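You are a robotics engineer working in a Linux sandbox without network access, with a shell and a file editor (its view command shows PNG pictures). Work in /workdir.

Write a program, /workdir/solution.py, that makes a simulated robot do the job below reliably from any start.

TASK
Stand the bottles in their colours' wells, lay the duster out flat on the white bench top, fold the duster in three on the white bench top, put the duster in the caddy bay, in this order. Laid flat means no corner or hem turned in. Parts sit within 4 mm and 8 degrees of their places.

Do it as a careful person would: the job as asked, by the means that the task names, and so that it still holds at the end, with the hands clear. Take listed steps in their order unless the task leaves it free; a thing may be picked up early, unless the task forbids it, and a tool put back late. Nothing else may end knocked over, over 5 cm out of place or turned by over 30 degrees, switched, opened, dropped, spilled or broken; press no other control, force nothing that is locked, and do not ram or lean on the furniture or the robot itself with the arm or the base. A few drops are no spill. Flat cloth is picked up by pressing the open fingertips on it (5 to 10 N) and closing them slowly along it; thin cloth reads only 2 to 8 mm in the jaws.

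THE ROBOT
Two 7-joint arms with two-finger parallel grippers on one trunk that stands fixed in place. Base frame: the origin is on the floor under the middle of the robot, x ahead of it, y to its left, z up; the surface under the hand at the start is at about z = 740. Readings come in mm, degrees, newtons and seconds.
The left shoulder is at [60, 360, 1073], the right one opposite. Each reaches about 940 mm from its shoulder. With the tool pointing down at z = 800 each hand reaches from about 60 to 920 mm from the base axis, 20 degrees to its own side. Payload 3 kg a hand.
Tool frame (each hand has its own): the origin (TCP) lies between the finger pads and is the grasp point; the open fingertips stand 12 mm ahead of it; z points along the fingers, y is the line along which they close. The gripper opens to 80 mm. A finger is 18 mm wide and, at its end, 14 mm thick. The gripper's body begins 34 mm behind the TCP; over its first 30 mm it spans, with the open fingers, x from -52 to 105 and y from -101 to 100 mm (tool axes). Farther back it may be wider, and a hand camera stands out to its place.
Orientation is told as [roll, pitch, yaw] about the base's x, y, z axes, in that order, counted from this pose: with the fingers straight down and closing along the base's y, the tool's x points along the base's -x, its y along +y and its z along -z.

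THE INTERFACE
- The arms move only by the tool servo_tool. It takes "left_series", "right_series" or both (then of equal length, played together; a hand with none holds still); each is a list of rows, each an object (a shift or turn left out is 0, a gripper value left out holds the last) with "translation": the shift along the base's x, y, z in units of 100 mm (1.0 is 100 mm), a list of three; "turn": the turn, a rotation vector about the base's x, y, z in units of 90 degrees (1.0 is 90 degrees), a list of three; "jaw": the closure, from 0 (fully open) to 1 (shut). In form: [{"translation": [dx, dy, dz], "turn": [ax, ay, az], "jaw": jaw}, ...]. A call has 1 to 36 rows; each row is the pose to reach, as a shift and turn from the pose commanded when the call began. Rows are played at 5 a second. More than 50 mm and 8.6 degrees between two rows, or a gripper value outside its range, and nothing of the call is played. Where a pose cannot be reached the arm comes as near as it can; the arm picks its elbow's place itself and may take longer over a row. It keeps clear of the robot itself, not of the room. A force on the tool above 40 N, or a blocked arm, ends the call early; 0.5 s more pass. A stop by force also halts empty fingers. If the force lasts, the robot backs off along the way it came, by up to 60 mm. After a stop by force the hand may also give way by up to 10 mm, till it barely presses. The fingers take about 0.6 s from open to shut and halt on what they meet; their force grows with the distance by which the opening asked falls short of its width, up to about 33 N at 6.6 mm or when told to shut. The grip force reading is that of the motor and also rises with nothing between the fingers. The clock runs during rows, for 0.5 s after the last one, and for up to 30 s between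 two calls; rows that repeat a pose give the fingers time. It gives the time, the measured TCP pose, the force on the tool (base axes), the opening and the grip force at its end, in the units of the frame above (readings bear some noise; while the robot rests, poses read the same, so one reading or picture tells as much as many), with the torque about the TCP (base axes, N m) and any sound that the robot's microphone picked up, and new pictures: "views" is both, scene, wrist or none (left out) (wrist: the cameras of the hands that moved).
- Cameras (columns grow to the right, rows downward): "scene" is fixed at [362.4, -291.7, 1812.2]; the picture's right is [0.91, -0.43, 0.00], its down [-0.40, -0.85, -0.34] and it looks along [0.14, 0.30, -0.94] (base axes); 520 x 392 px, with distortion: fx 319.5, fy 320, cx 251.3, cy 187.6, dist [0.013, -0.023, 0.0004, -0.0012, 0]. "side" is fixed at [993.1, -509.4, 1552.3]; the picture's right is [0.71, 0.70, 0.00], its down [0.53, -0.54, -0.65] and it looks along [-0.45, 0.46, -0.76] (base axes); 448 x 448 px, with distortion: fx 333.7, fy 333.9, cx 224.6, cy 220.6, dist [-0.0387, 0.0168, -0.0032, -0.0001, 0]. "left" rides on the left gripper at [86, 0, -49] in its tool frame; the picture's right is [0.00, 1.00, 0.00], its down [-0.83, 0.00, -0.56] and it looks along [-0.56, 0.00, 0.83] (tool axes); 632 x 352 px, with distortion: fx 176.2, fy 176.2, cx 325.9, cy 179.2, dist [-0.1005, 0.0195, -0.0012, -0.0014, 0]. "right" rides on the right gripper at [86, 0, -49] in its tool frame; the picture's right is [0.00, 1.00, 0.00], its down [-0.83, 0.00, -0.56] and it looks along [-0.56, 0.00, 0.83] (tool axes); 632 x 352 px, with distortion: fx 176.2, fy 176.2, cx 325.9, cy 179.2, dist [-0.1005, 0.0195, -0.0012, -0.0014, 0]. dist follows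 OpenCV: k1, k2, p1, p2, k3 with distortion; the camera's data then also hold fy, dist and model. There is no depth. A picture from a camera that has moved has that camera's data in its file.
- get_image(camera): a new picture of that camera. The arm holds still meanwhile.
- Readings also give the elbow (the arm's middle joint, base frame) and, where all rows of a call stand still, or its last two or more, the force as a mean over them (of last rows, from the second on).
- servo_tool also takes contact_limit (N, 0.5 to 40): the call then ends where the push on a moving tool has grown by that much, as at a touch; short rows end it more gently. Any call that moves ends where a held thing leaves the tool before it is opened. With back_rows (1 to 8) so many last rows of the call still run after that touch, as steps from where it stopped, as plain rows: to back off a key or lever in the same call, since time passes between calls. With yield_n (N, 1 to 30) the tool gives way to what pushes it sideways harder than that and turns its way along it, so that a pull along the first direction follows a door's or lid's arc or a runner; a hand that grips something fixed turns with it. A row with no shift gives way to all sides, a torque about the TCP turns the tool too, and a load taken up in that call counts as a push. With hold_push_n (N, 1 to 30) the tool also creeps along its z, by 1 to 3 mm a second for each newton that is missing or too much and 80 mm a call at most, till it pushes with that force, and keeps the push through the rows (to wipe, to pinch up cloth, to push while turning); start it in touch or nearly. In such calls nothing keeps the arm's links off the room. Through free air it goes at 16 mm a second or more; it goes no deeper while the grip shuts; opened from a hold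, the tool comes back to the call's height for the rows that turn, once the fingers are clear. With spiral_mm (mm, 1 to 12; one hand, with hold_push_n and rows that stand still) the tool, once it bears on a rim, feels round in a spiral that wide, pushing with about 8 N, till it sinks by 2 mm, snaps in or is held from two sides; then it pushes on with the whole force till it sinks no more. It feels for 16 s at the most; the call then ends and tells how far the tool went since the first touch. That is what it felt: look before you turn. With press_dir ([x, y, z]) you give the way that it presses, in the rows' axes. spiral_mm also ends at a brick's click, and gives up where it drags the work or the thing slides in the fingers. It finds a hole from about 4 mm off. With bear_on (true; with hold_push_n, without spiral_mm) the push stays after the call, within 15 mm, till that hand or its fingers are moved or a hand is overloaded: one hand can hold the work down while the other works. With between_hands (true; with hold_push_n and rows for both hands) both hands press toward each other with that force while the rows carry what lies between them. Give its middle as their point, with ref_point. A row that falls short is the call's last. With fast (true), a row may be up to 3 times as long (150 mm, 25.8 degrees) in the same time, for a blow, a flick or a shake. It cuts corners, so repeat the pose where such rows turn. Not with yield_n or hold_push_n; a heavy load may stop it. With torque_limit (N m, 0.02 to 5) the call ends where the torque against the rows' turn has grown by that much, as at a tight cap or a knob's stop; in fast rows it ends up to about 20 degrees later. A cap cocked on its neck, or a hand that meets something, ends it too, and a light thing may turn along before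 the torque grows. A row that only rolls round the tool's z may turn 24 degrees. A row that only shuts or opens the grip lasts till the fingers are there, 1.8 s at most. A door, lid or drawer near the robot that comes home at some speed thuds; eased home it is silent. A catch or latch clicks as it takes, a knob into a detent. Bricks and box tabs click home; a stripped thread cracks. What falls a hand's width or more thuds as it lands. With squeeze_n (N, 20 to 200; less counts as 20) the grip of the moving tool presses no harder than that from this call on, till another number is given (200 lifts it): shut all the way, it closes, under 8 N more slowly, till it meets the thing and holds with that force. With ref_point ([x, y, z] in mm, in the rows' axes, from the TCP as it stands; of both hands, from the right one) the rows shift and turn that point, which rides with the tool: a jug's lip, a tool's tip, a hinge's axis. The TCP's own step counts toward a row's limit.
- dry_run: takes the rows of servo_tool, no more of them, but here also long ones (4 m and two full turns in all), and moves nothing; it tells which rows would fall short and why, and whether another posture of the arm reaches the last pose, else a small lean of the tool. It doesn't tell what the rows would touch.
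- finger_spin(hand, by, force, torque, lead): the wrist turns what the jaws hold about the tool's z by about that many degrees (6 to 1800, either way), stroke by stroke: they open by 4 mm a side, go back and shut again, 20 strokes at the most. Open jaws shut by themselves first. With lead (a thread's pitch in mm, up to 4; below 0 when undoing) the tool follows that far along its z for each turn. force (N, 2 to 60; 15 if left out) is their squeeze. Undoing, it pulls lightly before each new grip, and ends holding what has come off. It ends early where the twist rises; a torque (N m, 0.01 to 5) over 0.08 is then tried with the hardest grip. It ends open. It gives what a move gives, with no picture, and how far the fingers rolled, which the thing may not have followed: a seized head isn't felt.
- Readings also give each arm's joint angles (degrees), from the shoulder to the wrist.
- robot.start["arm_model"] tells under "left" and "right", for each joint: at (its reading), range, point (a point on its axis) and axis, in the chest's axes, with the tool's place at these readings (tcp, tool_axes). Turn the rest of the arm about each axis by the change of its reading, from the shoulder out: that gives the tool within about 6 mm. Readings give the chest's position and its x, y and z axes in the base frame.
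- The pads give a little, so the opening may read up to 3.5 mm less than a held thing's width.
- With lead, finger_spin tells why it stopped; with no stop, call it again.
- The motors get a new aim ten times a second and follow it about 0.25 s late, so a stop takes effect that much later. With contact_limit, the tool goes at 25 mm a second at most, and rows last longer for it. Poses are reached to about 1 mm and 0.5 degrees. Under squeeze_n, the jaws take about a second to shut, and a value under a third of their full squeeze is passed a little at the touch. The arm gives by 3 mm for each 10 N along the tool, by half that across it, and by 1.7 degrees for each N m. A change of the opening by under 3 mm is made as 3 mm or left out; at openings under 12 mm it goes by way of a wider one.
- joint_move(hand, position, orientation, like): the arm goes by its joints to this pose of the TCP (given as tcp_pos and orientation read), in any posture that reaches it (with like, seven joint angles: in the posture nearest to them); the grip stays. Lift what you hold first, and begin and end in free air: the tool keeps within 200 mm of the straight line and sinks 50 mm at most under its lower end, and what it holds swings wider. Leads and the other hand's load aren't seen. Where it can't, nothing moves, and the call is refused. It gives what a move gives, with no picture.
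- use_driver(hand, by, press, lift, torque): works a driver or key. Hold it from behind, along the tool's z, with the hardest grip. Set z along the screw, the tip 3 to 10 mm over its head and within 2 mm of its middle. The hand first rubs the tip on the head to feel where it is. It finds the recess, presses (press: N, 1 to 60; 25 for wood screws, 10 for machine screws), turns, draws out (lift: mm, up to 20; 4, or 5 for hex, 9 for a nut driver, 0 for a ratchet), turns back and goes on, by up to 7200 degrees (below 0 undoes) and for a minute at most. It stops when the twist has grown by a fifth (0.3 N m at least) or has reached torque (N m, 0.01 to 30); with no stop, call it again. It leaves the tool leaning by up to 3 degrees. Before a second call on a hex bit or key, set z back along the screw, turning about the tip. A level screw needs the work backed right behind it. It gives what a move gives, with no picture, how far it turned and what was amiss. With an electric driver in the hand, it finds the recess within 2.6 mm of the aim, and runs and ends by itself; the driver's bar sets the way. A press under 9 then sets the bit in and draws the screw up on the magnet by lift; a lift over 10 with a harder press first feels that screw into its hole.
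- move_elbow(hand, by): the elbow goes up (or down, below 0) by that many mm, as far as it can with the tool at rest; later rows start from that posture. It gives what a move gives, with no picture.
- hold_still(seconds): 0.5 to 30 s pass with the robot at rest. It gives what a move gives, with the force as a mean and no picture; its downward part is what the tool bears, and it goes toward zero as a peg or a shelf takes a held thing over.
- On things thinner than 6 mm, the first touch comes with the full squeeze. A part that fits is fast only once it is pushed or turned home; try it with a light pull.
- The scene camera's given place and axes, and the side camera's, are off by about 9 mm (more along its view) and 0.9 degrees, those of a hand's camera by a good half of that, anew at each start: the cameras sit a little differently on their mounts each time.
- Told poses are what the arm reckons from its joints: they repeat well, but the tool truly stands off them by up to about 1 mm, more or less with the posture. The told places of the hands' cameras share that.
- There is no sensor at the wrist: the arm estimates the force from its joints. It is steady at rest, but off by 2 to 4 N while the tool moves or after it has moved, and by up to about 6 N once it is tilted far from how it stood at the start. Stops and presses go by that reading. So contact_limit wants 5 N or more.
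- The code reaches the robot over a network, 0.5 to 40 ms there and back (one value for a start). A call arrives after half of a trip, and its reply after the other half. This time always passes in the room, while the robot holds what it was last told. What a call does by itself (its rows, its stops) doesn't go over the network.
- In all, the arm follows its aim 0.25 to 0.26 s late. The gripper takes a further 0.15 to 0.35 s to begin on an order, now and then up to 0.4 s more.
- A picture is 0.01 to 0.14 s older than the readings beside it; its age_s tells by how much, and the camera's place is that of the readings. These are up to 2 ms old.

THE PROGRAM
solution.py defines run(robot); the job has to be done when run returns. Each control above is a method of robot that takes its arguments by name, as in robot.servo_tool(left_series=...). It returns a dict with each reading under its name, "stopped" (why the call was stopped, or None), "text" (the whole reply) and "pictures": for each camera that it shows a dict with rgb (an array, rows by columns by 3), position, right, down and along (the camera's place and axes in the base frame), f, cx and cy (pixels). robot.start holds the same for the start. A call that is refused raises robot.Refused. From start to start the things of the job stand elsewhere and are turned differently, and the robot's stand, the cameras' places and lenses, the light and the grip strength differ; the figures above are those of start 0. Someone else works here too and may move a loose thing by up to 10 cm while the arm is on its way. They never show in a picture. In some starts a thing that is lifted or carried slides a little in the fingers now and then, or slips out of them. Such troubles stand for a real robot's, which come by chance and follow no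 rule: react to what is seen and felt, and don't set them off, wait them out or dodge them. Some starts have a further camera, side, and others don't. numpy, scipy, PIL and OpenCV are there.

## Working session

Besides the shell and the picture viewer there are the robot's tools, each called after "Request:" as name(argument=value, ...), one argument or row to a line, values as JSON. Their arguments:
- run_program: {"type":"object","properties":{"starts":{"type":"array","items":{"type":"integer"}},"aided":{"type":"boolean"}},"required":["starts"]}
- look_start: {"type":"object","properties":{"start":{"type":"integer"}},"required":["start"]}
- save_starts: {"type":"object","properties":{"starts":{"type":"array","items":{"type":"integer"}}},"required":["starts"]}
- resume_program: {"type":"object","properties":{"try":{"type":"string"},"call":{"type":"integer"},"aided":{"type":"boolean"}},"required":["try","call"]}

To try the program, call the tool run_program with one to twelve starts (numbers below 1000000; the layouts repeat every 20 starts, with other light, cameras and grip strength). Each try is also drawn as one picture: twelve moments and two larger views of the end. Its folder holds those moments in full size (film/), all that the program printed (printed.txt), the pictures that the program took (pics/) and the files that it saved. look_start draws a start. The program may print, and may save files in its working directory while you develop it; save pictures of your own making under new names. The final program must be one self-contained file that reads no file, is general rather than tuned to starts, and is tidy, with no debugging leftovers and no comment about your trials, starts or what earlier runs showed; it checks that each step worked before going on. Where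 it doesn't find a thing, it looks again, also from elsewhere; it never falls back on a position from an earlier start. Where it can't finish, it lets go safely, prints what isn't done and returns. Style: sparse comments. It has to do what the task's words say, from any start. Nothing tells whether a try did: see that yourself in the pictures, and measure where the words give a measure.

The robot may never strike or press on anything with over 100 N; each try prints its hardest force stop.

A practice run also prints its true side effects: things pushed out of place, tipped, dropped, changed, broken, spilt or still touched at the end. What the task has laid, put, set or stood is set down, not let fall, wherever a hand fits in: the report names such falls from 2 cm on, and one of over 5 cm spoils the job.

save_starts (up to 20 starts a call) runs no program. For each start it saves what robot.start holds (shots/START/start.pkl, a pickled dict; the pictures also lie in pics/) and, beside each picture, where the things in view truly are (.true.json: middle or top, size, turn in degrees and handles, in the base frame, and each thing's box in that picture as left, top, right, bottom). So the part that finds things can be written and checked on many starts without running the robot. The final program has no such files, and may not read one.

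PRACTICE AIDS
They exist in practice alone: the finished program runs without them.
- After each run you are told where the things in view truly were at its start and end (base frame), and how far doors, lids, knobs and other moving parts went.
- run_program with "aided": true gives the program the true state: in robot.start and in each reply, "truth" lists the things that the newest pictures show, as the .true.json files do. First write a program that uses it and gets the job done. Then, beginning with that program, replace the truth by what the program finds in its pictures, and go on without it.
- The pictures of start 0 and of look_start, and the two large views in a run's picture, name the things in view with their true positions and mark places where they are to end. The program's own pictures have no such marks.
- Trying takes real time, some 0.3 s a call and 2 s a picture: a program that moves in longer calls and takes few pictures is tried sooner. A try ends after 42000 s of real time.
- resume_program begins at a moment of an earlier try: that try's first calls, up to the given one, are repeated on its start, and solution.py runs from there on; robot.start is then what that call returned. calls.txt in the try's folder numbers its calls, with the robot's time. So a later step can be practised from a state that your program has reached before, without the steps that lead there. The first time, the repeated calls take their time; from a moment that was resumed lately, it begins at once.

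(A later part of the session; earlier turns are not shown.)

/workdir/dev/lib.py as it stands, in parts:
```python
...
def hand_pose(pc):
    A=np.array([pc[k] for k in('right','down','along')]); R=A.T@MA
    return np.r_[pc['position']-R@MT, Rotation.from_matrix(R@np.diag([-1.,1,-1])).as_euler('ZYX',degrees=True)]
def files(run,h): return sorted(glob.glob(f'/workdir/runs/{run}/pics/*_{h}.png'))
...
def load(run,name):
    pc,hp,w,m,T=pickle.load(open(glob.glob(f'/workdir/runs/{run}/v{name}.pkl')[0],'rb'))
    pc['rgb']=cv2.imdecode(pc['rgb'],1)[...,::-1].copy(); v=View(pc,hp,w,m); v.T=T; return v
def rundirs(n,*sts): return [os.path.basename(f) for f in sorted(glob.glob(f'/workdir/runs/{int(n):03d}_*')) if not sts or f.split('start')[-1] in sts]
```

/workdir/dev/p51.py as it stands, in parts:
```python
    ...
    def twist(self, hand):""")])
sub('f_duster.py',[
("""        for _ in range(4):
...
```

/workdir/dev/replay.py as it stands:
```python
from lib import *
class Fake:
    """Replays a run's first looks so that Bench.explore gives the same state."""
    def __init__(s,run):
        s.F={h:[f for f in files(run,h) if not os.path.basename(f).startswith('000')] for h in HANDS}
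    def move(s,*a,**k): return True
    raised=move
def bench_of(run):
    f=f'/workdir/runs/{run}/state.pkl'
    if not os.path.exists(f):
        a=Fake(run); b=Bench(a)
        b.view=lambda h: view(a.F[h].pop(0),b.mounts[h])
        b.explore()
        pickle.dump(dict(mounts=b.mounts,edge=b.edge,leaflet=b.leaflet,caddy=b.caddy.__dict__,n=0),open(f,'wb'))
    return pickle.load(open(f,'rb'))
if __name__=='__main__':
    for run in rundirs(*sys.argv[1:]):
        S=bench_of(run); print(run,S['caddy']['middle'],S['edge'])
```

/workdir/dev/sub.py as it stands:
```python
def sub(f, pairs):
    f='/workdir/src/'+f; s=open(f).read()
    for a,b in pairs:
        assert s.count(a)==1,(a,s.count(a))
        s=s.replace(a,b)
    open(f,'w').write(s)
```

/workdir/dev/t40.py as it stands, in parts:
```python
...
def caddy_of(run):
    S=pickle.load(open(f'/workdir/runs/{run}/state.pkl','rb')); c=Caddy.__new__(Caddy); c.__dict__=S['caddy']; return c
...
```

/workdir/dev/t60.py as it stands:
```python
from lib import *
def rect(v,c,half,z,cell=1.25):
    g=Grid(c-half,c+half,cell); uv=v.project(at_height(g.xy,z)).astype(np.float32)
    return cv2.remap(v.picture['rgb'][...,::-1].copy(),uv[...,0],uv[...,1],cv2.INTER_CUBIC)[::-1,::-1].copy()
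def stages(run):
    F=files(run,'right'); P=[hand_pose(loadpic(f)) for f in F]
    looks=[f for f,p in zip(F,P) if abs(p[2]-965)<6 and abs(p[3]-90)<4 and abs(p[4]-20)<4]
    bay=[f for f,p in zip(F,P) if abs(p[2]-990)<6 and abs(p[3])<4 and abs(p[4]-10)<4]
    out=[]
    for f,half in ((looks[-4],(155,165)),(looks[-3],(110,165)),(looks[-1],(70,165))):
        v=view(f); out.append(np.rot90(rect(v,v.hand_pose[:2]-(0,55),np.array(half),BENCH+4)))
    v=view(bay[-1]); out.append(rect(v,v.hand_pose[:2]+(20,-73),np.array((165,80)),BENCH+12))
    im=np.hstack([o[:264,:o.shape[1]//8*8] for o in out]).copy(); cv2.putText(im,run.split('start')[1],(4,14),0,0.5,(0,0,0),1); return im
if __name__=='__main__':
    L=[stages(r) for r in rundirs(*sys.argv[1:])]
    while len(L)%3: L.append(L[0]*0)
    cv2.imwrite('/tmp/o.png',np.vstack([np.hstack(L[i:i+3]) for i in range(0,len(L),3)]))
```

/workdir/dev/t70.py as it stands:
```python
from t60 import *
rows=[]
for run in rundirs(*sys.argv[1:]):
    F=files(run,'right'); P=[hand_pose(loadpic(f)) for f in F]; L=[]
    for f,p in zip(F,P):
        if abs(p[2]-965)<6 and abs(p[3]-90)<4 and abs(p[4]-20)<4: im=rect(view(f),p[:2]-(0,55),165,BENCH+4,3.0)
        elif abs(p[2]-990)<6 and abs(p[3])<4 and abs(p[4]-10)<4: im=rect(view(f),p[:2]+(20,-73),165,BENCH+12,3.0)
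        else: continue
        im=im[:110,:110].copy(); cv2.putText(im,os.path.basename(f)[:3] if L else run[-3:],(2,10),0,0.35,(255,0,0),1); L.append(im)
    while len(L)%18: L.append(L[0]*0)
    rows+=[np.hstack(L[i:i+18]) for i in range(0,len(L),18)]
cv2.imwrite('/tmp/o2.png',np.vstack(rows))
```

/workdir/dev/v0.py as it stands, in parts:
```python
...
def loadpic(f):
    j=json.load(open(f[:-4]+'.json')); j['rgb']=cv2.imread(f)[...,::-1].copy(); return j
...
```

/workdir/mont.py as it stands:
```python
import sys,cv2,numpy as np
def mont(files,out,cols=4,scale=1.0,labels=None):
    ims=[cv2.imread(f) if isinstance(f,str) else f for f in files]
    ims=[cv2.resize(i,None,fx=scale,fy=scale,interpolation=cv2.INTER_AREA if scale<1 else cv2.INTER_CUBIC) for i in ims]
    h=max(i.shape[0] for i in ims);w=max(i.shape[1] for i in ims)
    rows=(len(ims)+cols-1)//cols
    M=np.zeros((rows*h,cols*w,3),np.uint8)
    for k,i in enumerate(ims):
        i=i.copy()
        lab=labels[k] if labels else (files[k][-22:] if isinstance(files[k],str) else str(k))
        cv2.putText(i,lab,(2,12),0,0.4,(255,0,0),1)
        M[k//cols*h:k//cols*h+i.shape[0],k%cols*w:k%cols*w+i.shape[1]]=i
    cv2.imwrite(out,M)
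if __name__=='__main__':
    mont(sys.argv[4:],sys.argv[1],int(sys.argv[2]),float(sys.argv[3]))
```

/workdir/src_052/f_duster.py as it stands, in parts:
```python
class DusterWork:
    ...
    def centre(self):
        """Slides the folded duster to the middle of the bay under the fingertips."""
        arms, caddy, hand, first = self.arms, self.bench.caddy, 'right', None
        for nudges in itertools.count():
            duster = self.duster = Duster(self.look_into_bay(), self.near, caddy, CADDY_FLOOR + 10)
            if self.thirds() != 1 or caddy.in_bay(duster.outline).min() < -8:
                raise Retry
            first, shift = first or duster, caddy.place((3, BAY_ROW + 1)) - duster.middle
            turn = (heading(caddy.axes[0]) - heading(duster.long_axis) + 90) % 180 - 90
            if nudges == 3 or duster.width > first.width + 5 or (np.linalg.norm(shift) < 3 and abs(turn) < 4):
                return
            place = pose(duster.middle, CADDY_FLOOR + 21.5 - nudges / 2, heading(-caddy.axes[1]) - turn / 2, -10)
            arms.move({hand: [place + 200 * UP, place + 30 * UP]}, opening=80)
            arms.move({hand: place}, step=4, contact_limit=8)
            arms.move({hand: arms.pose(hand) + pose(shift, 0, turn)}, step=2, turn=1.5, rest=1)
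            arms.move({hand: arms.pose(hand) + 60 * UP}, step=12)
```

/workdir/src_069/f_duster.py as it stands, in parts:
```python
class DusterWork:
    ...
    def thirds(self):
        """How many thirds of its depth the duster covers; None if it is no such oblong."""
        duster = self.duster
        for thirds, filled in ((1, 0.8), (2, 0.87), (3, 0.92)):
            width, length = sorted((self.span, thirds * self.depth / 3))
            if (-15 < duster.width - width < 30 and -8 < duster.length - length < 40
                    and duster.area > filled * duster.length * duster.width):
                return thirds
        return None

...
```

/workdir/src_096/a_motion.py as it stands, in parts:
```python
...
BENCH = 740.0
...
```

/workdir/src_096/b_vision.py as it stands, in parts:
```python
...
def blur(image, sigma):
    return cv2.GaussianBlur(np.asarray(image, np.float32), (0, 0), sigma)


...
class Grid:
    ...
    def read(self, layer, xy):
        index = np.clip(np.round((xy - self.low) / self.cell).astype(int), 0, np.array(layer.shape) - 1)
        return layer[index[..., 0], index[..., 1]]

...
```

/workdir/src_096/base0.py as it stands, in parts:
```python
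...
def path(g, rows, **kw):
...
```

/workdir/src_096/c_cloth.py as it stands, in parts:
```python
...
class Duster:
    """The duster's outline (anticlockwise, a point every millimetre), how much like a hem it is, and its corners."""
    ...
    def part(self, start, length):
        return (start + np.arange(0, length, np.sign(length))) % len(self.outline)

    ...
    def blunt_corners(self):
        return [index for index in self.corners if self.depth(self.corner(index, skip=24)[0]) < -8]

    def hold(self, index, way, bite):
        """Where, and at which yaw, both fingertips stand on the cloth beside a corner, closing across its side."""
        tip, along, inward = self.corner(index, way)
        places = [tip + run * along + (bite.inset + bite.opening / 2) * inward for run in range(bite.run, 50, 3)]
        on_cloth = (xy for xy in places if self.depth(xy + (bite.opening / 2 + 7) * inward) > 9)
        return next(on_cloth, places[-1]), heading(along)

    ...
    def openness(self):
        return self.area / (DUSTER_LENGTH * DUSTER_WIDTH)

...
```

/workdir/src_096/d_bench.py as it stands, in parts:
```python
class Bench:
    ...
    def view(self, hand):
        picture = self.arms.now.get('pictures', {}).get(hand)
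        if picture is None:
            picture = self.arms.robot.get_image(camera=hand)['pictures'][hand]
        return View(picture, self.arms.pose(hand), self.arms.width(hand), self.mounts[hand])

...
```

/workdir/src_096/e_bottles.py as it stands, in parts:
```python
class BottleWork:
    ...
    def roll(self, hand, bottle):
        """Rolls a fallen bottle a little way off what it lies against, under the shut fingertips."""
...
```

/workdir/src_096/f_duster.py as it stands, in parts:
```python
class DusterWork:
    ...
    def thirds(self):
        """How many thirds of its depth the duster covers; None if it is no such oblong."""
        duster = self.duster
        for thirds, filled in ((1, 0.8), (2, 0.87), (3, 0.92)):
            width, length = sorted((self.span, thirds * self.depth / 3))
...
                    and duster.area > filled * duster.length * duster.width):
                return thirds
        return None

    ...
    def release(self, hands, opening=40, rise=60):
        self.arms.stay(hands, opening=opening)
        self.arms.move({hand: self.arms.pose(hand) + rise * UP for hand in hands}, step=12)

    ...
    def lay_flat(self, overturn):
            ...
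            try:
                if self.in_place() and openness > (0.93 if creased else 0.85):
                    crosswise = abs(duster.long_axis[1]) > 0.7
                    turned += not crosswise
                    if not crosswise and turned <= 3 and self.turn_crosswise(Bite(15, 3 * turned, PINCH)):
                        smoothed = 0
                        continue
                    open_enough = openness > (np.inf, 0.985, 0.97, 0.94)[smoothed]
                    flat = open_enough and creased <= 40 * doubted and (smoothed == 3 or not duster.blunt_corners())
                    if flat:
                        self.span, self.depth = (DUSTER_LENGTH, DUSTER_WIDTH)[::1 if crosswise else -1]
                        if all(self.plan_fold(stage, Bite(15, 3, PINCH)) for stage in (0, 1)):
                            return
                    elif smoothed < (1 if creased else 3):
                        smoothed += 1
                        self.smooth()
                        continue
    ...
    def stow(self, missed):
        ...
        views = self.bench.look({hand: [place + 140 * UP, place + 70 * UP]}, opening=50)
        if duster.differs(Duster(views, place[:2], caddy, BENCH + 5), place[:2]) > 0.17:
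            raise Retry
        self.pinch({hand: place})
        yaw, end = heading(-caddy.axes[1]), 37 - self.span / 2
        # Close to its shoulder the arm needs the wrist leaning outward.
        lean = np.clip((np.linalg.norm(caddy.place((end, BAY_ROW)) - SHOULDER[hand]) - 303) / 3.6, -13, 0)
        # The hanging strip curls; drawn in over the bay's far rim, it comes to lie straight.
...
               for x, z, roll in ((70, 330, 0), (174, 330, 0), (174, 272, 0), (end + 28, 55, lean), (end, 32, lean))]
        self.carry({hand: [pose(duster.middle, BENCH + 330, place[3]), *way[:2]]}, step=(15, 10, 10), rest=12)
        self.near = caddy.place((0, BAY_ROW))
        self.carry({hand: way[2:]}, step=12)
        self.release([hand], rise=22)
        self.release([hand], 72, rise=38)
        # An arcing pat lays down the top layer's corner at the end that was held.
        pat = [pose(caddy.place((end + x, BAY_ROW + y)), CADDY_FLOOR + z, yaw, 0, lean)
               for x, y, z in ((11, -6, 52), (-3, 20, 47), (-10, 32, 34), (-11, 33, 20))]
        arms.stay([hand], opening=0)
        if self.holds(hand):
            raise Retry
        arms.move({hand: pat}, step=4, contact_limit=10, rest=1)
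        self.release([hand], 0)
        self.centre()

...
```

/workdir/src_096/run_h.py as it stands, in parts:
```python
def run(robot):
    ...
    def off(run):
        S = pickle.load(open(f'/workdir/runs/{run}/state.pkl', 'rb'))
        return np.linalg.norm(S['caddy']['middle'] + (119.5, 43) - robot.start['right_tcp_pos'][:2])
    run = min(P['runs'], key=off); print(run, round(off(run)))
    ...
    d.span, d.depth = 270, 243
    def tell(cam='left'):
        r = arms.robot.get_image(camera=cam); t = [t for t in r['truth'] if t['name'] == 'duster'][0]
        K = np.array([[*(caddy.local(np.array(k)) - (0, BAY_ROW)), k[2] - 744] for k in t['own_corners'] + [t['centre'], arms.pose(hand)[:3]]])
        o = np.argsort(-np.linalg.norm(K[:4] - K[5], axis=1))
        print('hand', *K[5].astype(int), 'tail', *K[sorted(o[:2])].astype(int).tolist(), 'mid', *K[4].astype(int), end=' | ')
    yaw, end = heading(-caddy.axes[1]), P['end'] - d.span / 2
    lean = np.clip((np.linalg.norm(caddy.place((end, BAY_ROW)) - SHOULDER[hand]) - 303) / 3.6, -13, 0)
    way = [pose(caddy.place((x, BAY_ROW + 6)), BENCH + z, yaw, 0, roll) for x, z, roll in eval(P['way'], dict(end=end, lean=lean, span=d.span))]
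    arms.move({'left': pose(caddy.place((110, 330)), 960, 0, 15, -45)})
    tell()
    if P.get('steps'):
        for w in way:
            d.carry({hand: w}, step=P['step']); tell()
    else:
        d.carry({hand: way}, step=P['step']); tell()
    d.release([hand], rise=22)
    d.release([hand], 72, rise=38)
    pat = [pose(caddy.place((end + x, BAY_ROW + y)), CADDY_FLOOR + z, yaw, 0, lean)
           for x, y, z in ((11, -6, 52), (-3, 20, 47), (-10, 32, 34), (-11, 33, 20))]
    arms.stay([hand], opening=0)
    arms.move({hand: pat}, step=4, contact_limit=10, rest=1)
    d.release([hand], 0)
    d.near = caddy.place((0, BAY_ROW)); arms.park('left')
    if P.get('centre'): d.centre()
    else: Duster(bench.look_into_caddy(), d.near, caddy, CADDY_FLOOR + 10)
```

View /tmp/o.png

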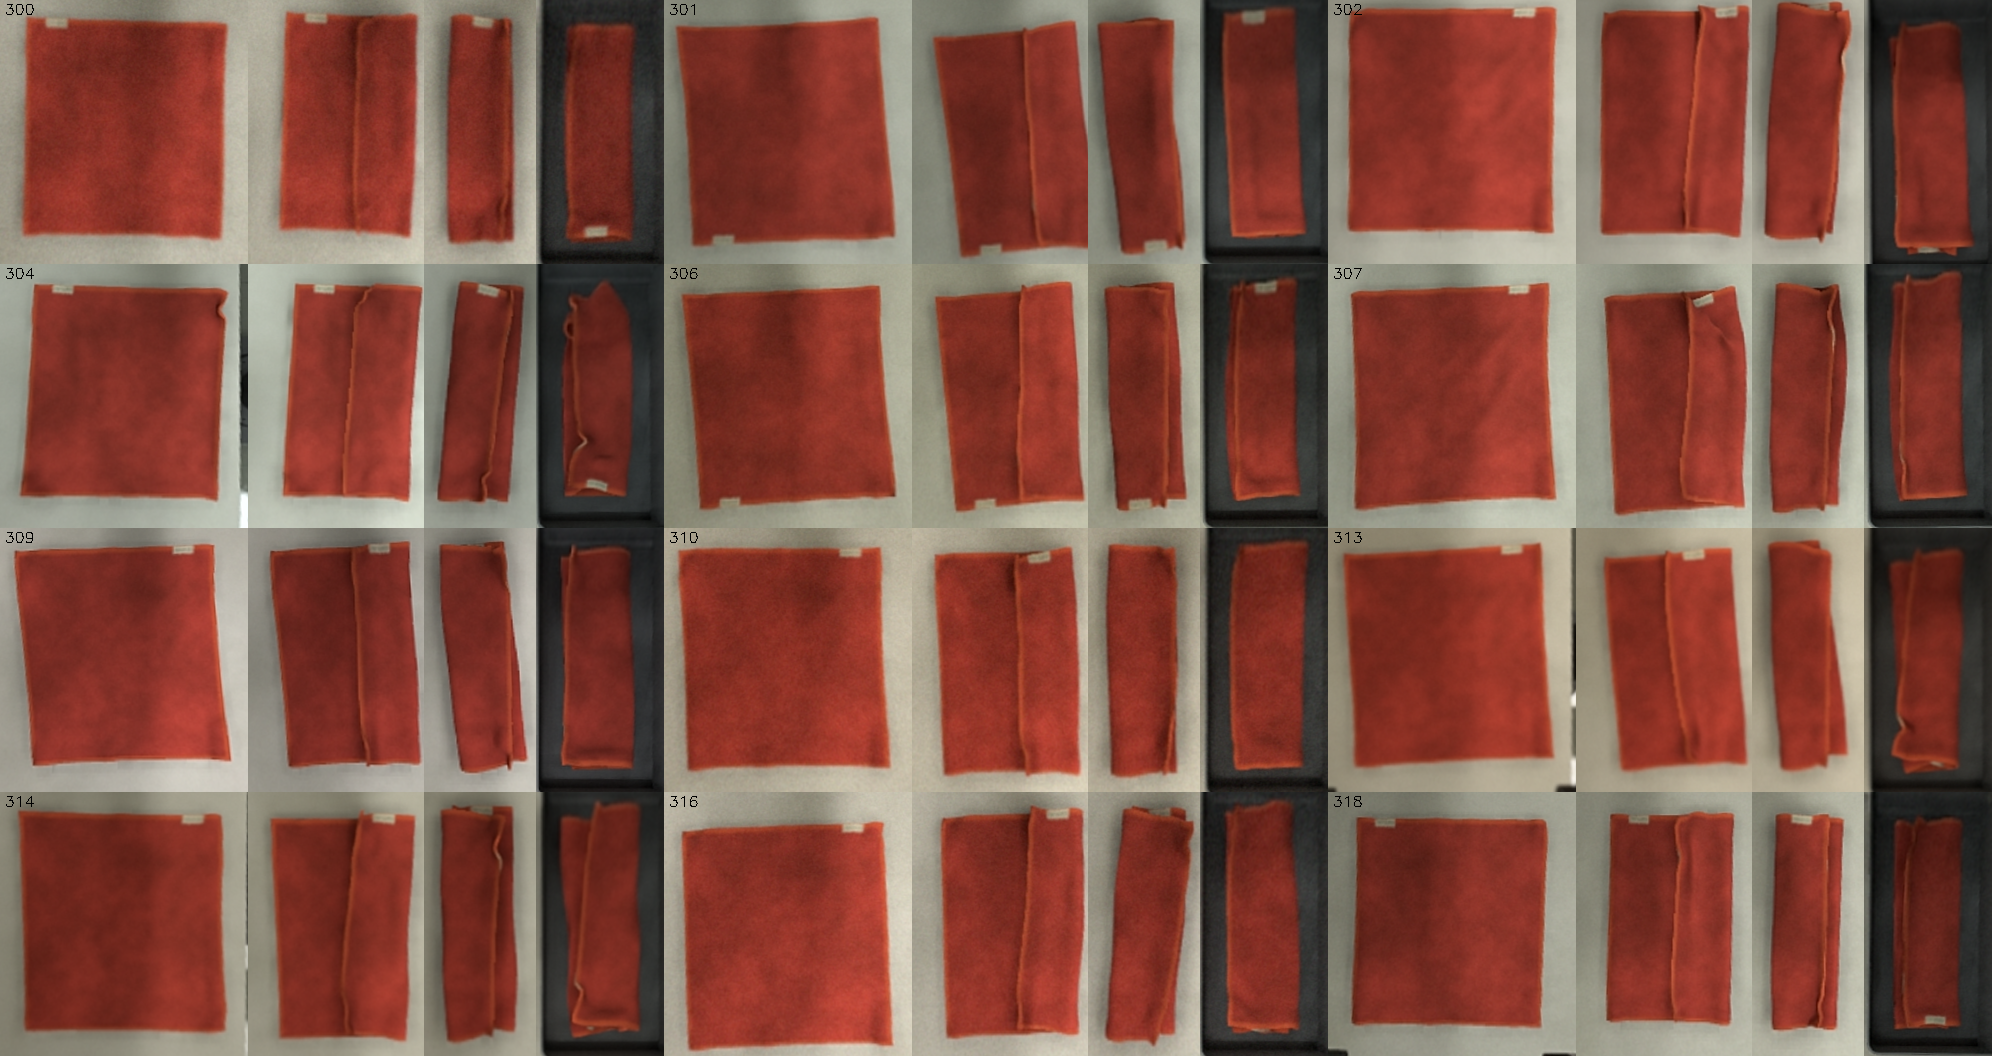

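```bash
cd /workdir/dev; python t70.py 96 304; cat > t95.py <<'EOF'
from t60 import *
run=rundirs(96,'304')[0]
F=files(run,'right'); P=[hand_pose(loadpic(f)) for f in F]
looks=[f for f,p in zip(F,P) if abs(p[2]-965)<6 and abs(p[3]-90)<4 and abs(p[4]-20)<4]
L=[]
for f in looks[-6:-3]:
    v=view(f); L.append(rect(v,v.hand_pose[:2]-(0,55),165,BENCH+4,0.8)[:400,:400])
n=int(os.path.basename(looks[-4])[:3])
f=[f for f in files(run,'left') if int(os.path.basename(f)[:3])>n][0]
L.append(cv2.resize(cv2.imread(f),(718,400)))
a=np.hstack(L); b=cv2.imread('/tmp/o2.png'); w=min(a.shape[1],b.shape[1])
cv2.imwrite('/tmp/o.png',np.vstack([a[:,:w],b[:,:w]]))
EOF
python t95.py
```

```text
(no output)
```

View /tmp/o.png

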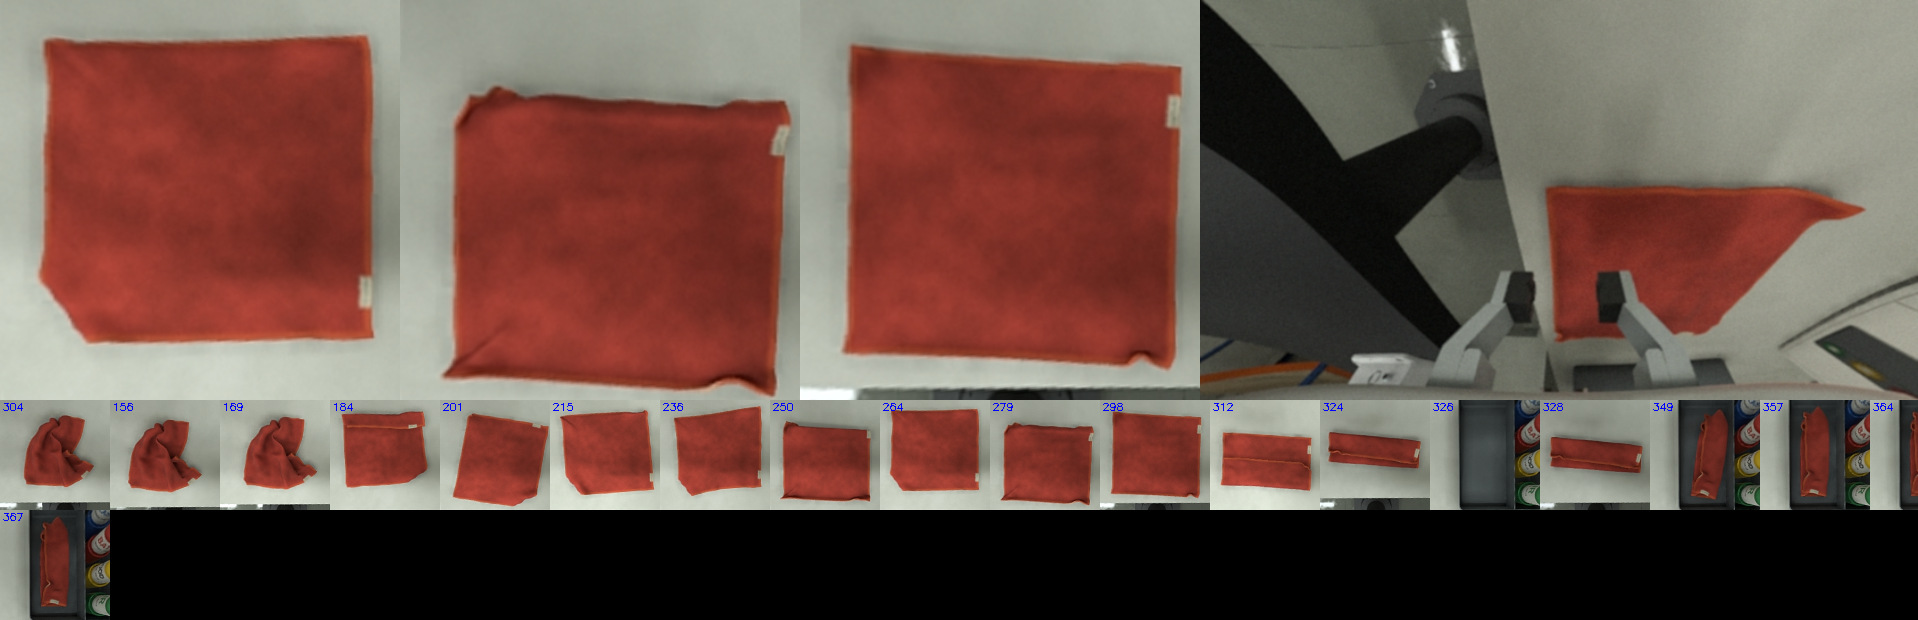

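```bash
cd /workdir/dev; cat > t96.py <<'EOF'
from lib import *
from t40 import caddy_of
from t60 import rect
from replay import bench_of
from multiprocessing import Pool
def ruck(d):
    rays=d.outline+np.arange(0,16)[:,None,None]*d.inward
    H=d.grid.read(blur(d.hem_map,1.0),rays)
    far=np.ones(len(d.outline),bool)
    for k in d.corners: far[d.part(k-12,24)]=False
    a=((H[9:].max(0)>0.6)&far).sum()
    b=((H[7:].max(0)>0.6)&far).sum()
    gap=(~d.grid.read(d.mask,rays[4]))&far
    lab,n=ndimage.label(np.roll(gap,-d.corners[0]))
    return a,b,sorted(np.bincount(lab)[1:].tolist(),reverse=True)
def one(run):
    S=bench_of(run); c=caddy_of(run); F=files(run,'right'); P=[hand_pose(loadpic(f)) for f in F]; out=[]; seq=[]; took=True
    for f,p in zip(F,P):
        if abs(p[2]-965)<6 and abs(p[3]-90)<4 and abs(p[4]-20)<4:
            v=view(f,S['mounts']['right'])
            try: d=Duster([v],p[:2]-(0,55),c)
            except Retry: continue
            d.f=f
            if took: seq.append(d)
            else: seq[-1]=d
            took=False
        elif p[2]<850: took=True
    for a,b in zip(seq,seq[1:]):
        if a.openness()>.93 and .5<b.openness()<.75 and b.area>.87*b.length*b.width:
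            out.append((run[-3:],ruck(a),a.openness(),rect(view(a.f,S['mounts']['right']),a.middle,160,BENCH+4,1.33)[:240,:240].copy(),a.f))
    return out
if __name__=='__main__':
    runs=sum((rundirs(n) for n in sys.argv[1:]),[])
    with Pool(6) as p: R=sum(p.map(one,runs),[])
    pickle.dump(R,open('/tmp/flats.pkl','wb'))
    R.sort(key=lambda r:(-len(r[1][2]),-r[1][0]))
    print(' | '.join(f'{r[0]} {r[1][0]} {r[1][1]} {r[1][2]}' for r in R))
    L=[cv2.putText(r[3],r[0],(2,12),0,0.45,(255,0,0),1) for r in R[:8]]
    cv2.imwrite('/tmp/o.png',np.hstack(L))
EOF
python t96.py 69 72 75 78 95 96
```

```text
212 32 215 [25, 12, 1] | 304 33 155 [25, 9] | 231 44 231 [25] | 288 42 262 [24] | 300 40 180 [25] | 245 36 201 [25] | 217 35 278 [25] | 306 35 247 [25] | 214 34 218 [25] | 242 34 89 [25] | 279 32 156 [25] | 249 31 161 [23] | 318 31 205 [25] | 219 30 176 [24] | 258 30 183 [25] | 266 30 186 [25] | 288 30 100 [25] | 246 29 201 [24] | 254 29 136 [25] | 251 28 260 [26] | 273 28 167 [24] | 277 28 204 [24] | 301 28 171 [24] | 240 27 134 [25] | 241 27 150 [26] | 253 27 100 [25] | 263 27 152 [25] | 285 27 101 [25] | 288 27 140 [23] | 212 26 116 [23] | 268 26 93 [24] | 228 25 102 [25] | 248 25 85 [24] | 212 24 89 [23] | 214 24 202 [23] | 250 24 147 [25] | 255 24 130 [23] | 264 24 61 [25] | 218 22 147 [25] | 252 22 80 [24] | 260 21 95 [23] | 213 20 112 [25] | 278 18 130 [25] | 310 18 132 [25] | 261 17 158 [23] | 267 17 126 [25] | 313 16 108 [24] | 224 15 163 [25] | 230 15 142 [24] | 255 15 103 [25] | 316 15 116 [24] | 249 13 111 [24] | 273 11 135 [25] | 309 11 125 [25] | 318 11 132 [25] | 228 10 155 [25] | 244 10 109 [24] | 270 10 82 [25] | 276 10 124 [24] | 243 9 153 [25] | 251 9 102 [24] | 216 8 161 [24] | 247 8 122 [25] | 259 7 129 [23] | 271 7 131 [25] | 256 6 114 [24] | 269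 6 119 [25] | 255 5 117 [24] | 251 4 103 [24] | 262 3 117 [24] | 272 3 139 [25] | 212 2 108 [24] | 251 2 133 [25] | 291 2 88 [25] | 307 2 111 [23] | 263 1 108 [25] | 274 1 121 [25] | 283 1 105 [25] | 314 1 128 [25] | 215 0 97 [23] | 257 0 144 [25] | 275 0 106 [24] | 302 0 115 [25]
```

View /tmp/o.png

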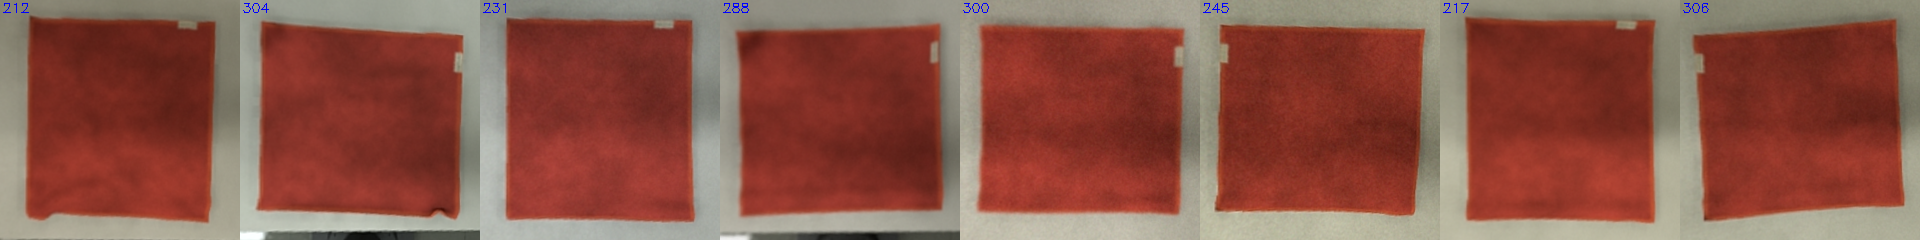

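```bash
cd /workdir/dev; cat > t97.py <<'EOF'
from lib import *
from t40 import caddy_of
from replay import bench_of
from multiprocessing import Pool
def one(r):
    f=r[4]; run=f.split('/')[3]; v=view(f,bench_of(run)['mounts']['right']); d=Duster([v],v.hand_pose[:2]-(0,55),caddy_of(run))
    return [int((~d.grid.read(d.mask,d.outline+k*d.inward)).sum()) for k in (2.5,3,3.5,4)]+[int(r[0])]
if __name__=='__main__':
    with Pool(6) as p: R=np.array(p.map(one,pickle.load(open('/tmp/flats.pkl','rb'))))
    for k in range(4): o=np.argsort(-R[:,k])[:7]; print(R[o][:,[4,k]].tolist(),R[:,k].min())
EOF
python t97.py
```

```text
[[212, 43], [304, 40], [255, 31], [215, 31], [214, 30], [242, 28], [228, 27]] 23
[[212, 41], [304, 37], [241, 26], [228, 26], [253, 26], [251, 26], [257, 26]] 23
[[212, 41], [304, 37], [253, 26], [228, 26], [251, 26], [257, 26], [270, 26]] 23
[[212, 38], [304, 34], [251, 26], [241, 26], [224, 25], [228, 25], [214, 25]] 23
```

View /tmp/o3.png

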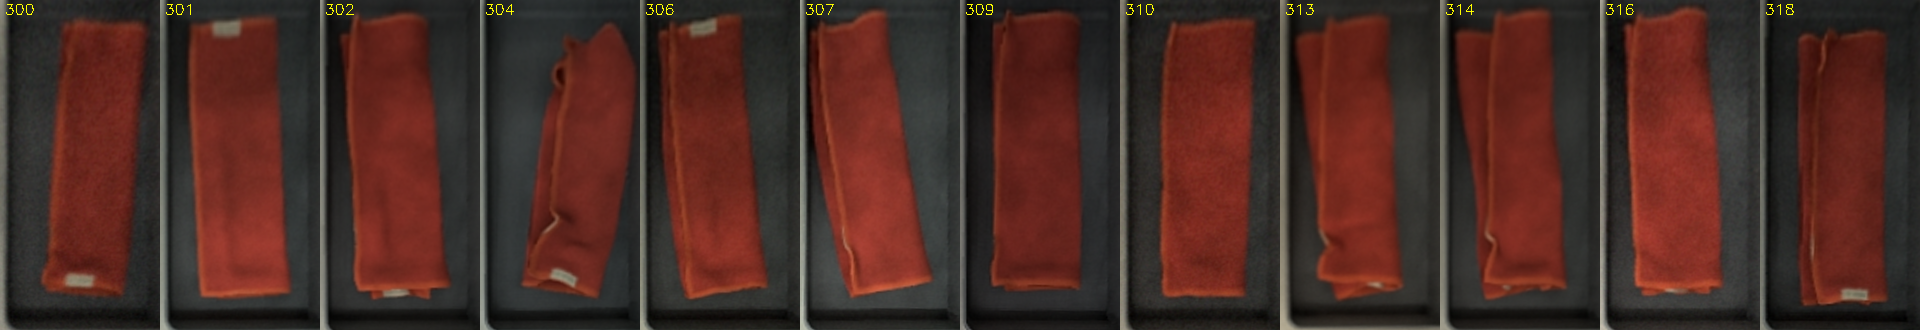

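```bash
cd /workdir/dev; python t80.py 72 75 78 95 96 >/dev/null; python - <<'EOF'
import pickle
R=pickle.load(open('/tmp/folds.pkl','rb'))
for st in (0,1): print(sorted((round(r['L']),r['run'][-3:]) for r in R if r['st']==st)[:8])
EOF
awk '{print $1,$2}' ../runs/096_start304/calls.txt | sed -n 285,305p | tr '\n' ';'; echo;  awk '{print $1,$2}' ../runs/096_start313/calls.txt | sed -n 208,228p | tr '\n' ';'
```

```text
[(271, '241'), (273, '288'), (274, '279'), (274, '288'), (274, '291'), (274, '313'), (275, '248'), (275, '270')]
[(280, '248'), (280, '283'), (281, '249'), (281, '255'), (282, '242'), (282, '257'), (282, '260'), (282, '268')]
285 687.7;286 689.2;287 690.7;288 698.4;289 706.1;290 708.9;291 716.6;292 717.4;293 718.5;294 719.4;295 720.5;296 721.9;297 723.4;298 729.6;299 730.3;300 731.9;301 733.2;302 736.7;303 738.7;304 743.4;305 745.5;
208 511.0;209 518.8;210 519.5;211 520.6;212 521.6;213 522.7;214 524.0;215 525.6;216 531.7;217 532.5;218 534.0;219 535.3;220 538.9;221 540.8;222 546.3;223 548.4;224 550.0;225 551.5;226 552.9;227 556.4;228 558.3;
```

```bash
cd /workdir; awk 'NR>1{d=$2-p; if(d>7&&NR>200) printf "%s(%.1f) ",$1,d} {p=$2}' runs/096_start314/calls.txt; cd dev; python - <<'EOF'
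from sub import sub
sub('run_h.py',[("(119.5, 43)","(174, 35)"),("BAY_ROW + 6","BAY_ROW + P['y']"),("((11, -6, 52), (-3, 20, 47), (-10, 32, 34), (-11, 33, 20))","P['pat']"),
("    d.release([hand], 72, rise=38)\n","    d.release([hand], 72, rise=38); arms.robot.get_image(camera='right')\n"),
("    d.release([hand], 0)\n","    d.release([hand], 0); arms.robot.get_image(camera='right')\n")])
sub('c_cloth.py',[("    def hold(self, index, way, bite):",
'''    def uneven(self):
        """Whether a corner is blunt, or the hem dips in for more than the length of its label."""
        return self.blunt_corners() or (~self.grid.read(self.mask, self.outline + 3 * self.inward)).sum() > 30

    def hold(self, index, way, bite):''')])
sub('f_duster.py',[("not duster.blunt_corners())","not duster.uneven())"),("-12 < duster.length","-8 < duster.length")])
EOF
cat > par.json <<'EOF'
{"runs":["096_start304","096_start313","096_start314"],"end":37,"step":12,"steps":0,"centre":0,"y":1,"pat":[[11,-11,52],[-3,15,47],[-10,27,34],[-11,28,20]],
"way":"[(174,272,0),(end+28,55,lean),(end,32,lean)]"}
EOF
cd ..; ./build.sh debug exp run_h
```

```text
226(7.7) 227(7.7) 229(7.7) 1829 solution.py
```

Request:
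resume_program(
  try="096_start313",
  call=208,
  aided=true,
)

```text
start 313: the program ran to its end; ended at 549 s after 19 calls; force stops 0; side effects: none; picture: runs/097_start313/film.png
truly, at the start (base frame, mm): glass cleaner bottle middle [394.0, 397.0, 818.0], turned 15.0 degrees; bath cleaner bottle middle [486.0, 406.0, 818.0], turned 85.0 degrees; wood polish bottle middle [738.0, 207.0, 818.0], turned -18.0 degrees; air freshener bottle middle [596.0, 270.0, 818.0], turned -74.0 degrees; duster middle [362.0, 47.0, 755.0], its own corners [[392.0, 46.0, 743.0], [452.0, -39.0, 744.0], [336.0, -47.0, 742.0], [262.0, 98.0, 751.0]], 44% lying open; white bench top top [595.0, -100.0, 740.0], turned -90.0 degrees; caddy bay top [425.0, -363.0, 744.0], turned -90.0 degrees; caddy leaflet middle [738.0, -209.0, 873.0], turned -82.0 degrees; caddy middle [425.0, -400.0, 767.0], turned -90.0 degrees
truly, at the end (base frame, mm): glass cleaner bottle middle [540.0, -474.0, 822.0], turned 11.0 degrees; bath cleaner bottle middle [463.0, -473.0, 822.0], turned 83.0 degrees; wood polish bottle middle [387.0, -474.0, 822.0], turned -19.0 degrees; air freshener bottle middle [310.0, -473.0, 822.0], turned -74.0 degrees; duster middle [424.0, -355.0, 753.0], its own corners [[556.0, -328.0, 763.0], [548.0, -369.0, 770.0], [299.0, -380.0, 765.0], [307.0, -320.0, 756.0]], 33% lying open; white bench top top [595.0, -100.0, 740.0], turned -90.0 degrees; caddy bay top [425.0, -363.0, 744.0], turned -90.0 degrees; caddy middle [425.0, -400.0, 767.0], turned -90.0 degrees; caddy leaflet middle [738.0, -209.0, 873.0], turned -82.0 degrees
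096_start313 1
hand 174 -1 325 tail [198, 49, 78] [206, 2, 88] mid 175 6 206 | hand -97 0 28 tail [129, 35, 18] [119, -4, 29] mid -1 8 11 | BAY [-1.  9.] [-3.  7.] 269x90 a5 0.33;
```

Request:
resume_program(
  try="096_start304",
  call=290,
  aided=true,
)

```text
start 304: the program ran to its end; ended at 752 s after 19 calls; force stops 0; side effects: none; picture: runs/098_start304/film.png
truly, at the start (base frame, mm): glass cleaner bottle middle [560.0, 253.0, 818.0], turned 144.0 degrees; bath cleaner bottle middle [679.0, 150.0, 818.0], turned -29.0 degrees; wood polish bottle middle [772.0, 218.0, 818.0], turned 73.0 degrees; air freshener bottle middle [655.0, 430.0, 818.0], turned 36.0 degrees; duster middle [534.0, 66.0, 754.0], its own corners [[572.0, 70.0, 742.0], [622.0, -21.0, 742.0], [483.0, -46.0, 744.0], [437.0, 151.0, 742.0]], 49% lying open; white bench top top [745.0, -100.0, 740.0], turned -90.0 degrees; caddy bay top [575.0, -363.0, 744.0], turned -90.0 degrees; address label middle [535.0, 875.0, 815.0], turned -90.0 degrees; label feeder middle [561.0, 875.0, 777.0], turned -90.0 degrees; caddy middle [575.0, -400.0, 767.0], turned -90.0 degrees; red tape gun middle [579.0, 1014.0, 769.0], turned 2.0 degrees; caddy leaflet middle [923.0, -42.0, 873.0], turned -89.0 degrees
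truly, at the end (base frame, mm): glass cleaner bottle middle [690.0, -474.0, 822.0], turned 144.0 degrees; bath cleaner bottle middle [614.0, -474.0, 822.0], turned -27.0 degrees; wood polish bottle middle [537.0, -473.0, 822.0], turned 73.0 degrees; air freshener bottle middle [459.0, -474.0, 822.0], turned 34.0 degrees; duster middle [575.0, -378.0, 752.0], its own corners [[705.0, -425.0, 753.0], [696.0, -367.0, 775.0], [458.0, -327.0, 774.0], [450.0, -378.0, 762.0]], 35% lying open; white bench top top [745.0, -100.0, 740.0], turned -90.0 degrees; caddy bay top [575.0, -363.0, 744.0], turned -90.0 degrees; caddy middle [575.0, -400.0, 767.0], turned -90.0 degrees; caddy leaflet middle [923.0, -42.0, 873.0], turned -89.0 degrees
096_start304 1
hand 175 -2 325 tail [214, -39, 80] [191, 8, 87] mid 174 -14 209 | hand -98 0 27 tail [133, -65, 9] [124, -5, 31] mid 3 -16 9 | BAY [ -1. -17.] [ -1. -15.] 269x88 a173 0.35;
```

```bash
cd /workdir/dev; cat > t98.py <<'EOF'
from t60 import *
R=[]
for n in sys.argv[1:]:
    run=rundirs(n)[0]; F=files(run,'right')
    L=[cv2.imread(f)[20:350,130:530] for f in F[:2]]
    v=view(F[-2]); R.append(np.hstack(L+[rect(v,v.hand_pose[:2]+(20,-73),np.array((165,80)),BENCH+12,1.0)[:330,:160]]))
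if len(R)%2: R.append(R[0]*0)
cv2.imwrite('/tmp/o.png',np.vstack([np.hstack(R[i:i+2]) for i in range(0,len(R),2)]))
EOF
python t98.py 97 98
```

```text
(no output)
```

View /tmp/o.png

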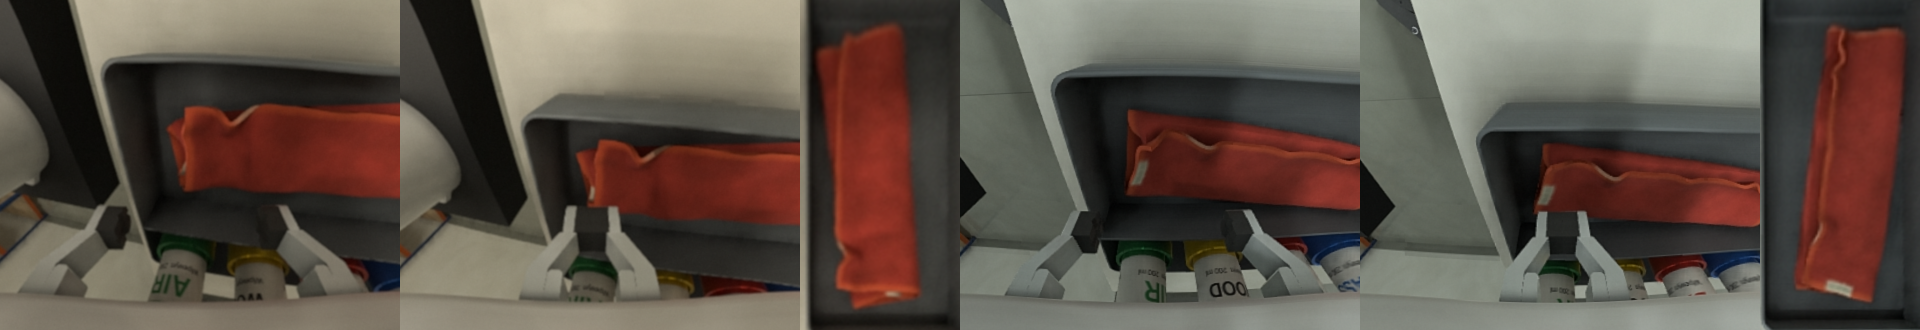

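```bash
cd /workdir/dev; python - <<'EOF'
from sub import sub
sub('f_duster.py',[("BAY_ROW - 2))","BAY_ROW + 1))"),("((11, -6, 52), (-3, 20, 47), (-10, 32, 34), (-11, 33, 20))","((11, -10, 52), (-3, 16, 47), (-10, 28, 34), (-11, 29, 20))")])
EOF
cd ..; ./build.sh; diff solution_096.py solution.py
```

```text
1683 solution.py
706a707,710
>     def uneven(self):
>         """Whether a corner is blunt, or the hem dips in for more than the length of its label."""
>         return self.blunt_corners() or (~self.grid.read(self.mask, self.outline + 3 * self.inward)).sum() > 30
> 
1317c1321
<             if (-15 < duster.width - width < 30 and -12 < duster.length - length < 40
---
>             if (-15 < duster.width - width < 30 and -8 < duster.length - length < 40
1555c1559
<                     flat = open_enough and creased <= 40 * doubted and (smoothed == 3 or not duster.blunt_corners())
---
>                     flat = open_enough and creased <= 40 * doubted and (smoothed == 3 or not duster.uneven())
1626c1630
<         way = [pose(caddy.place((x, BAY_ROW - 2)), BENCH + z, yaw, 0, roll)
---
>         way = [pose(caddy.place((x, BAY_ROW + 1)), BENCH + z, yaw, 0, roll)
1635c1639
<                for x, y, z in ((11, -6, 52), (-3, 20, 47), (-10, 32, 34), (-11, 33, 20))]
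---
>                for x, y, z in ((11, -10, 52), (-3, 16, 47), (-10, 28, 34), (-11, 29, 20))]
```

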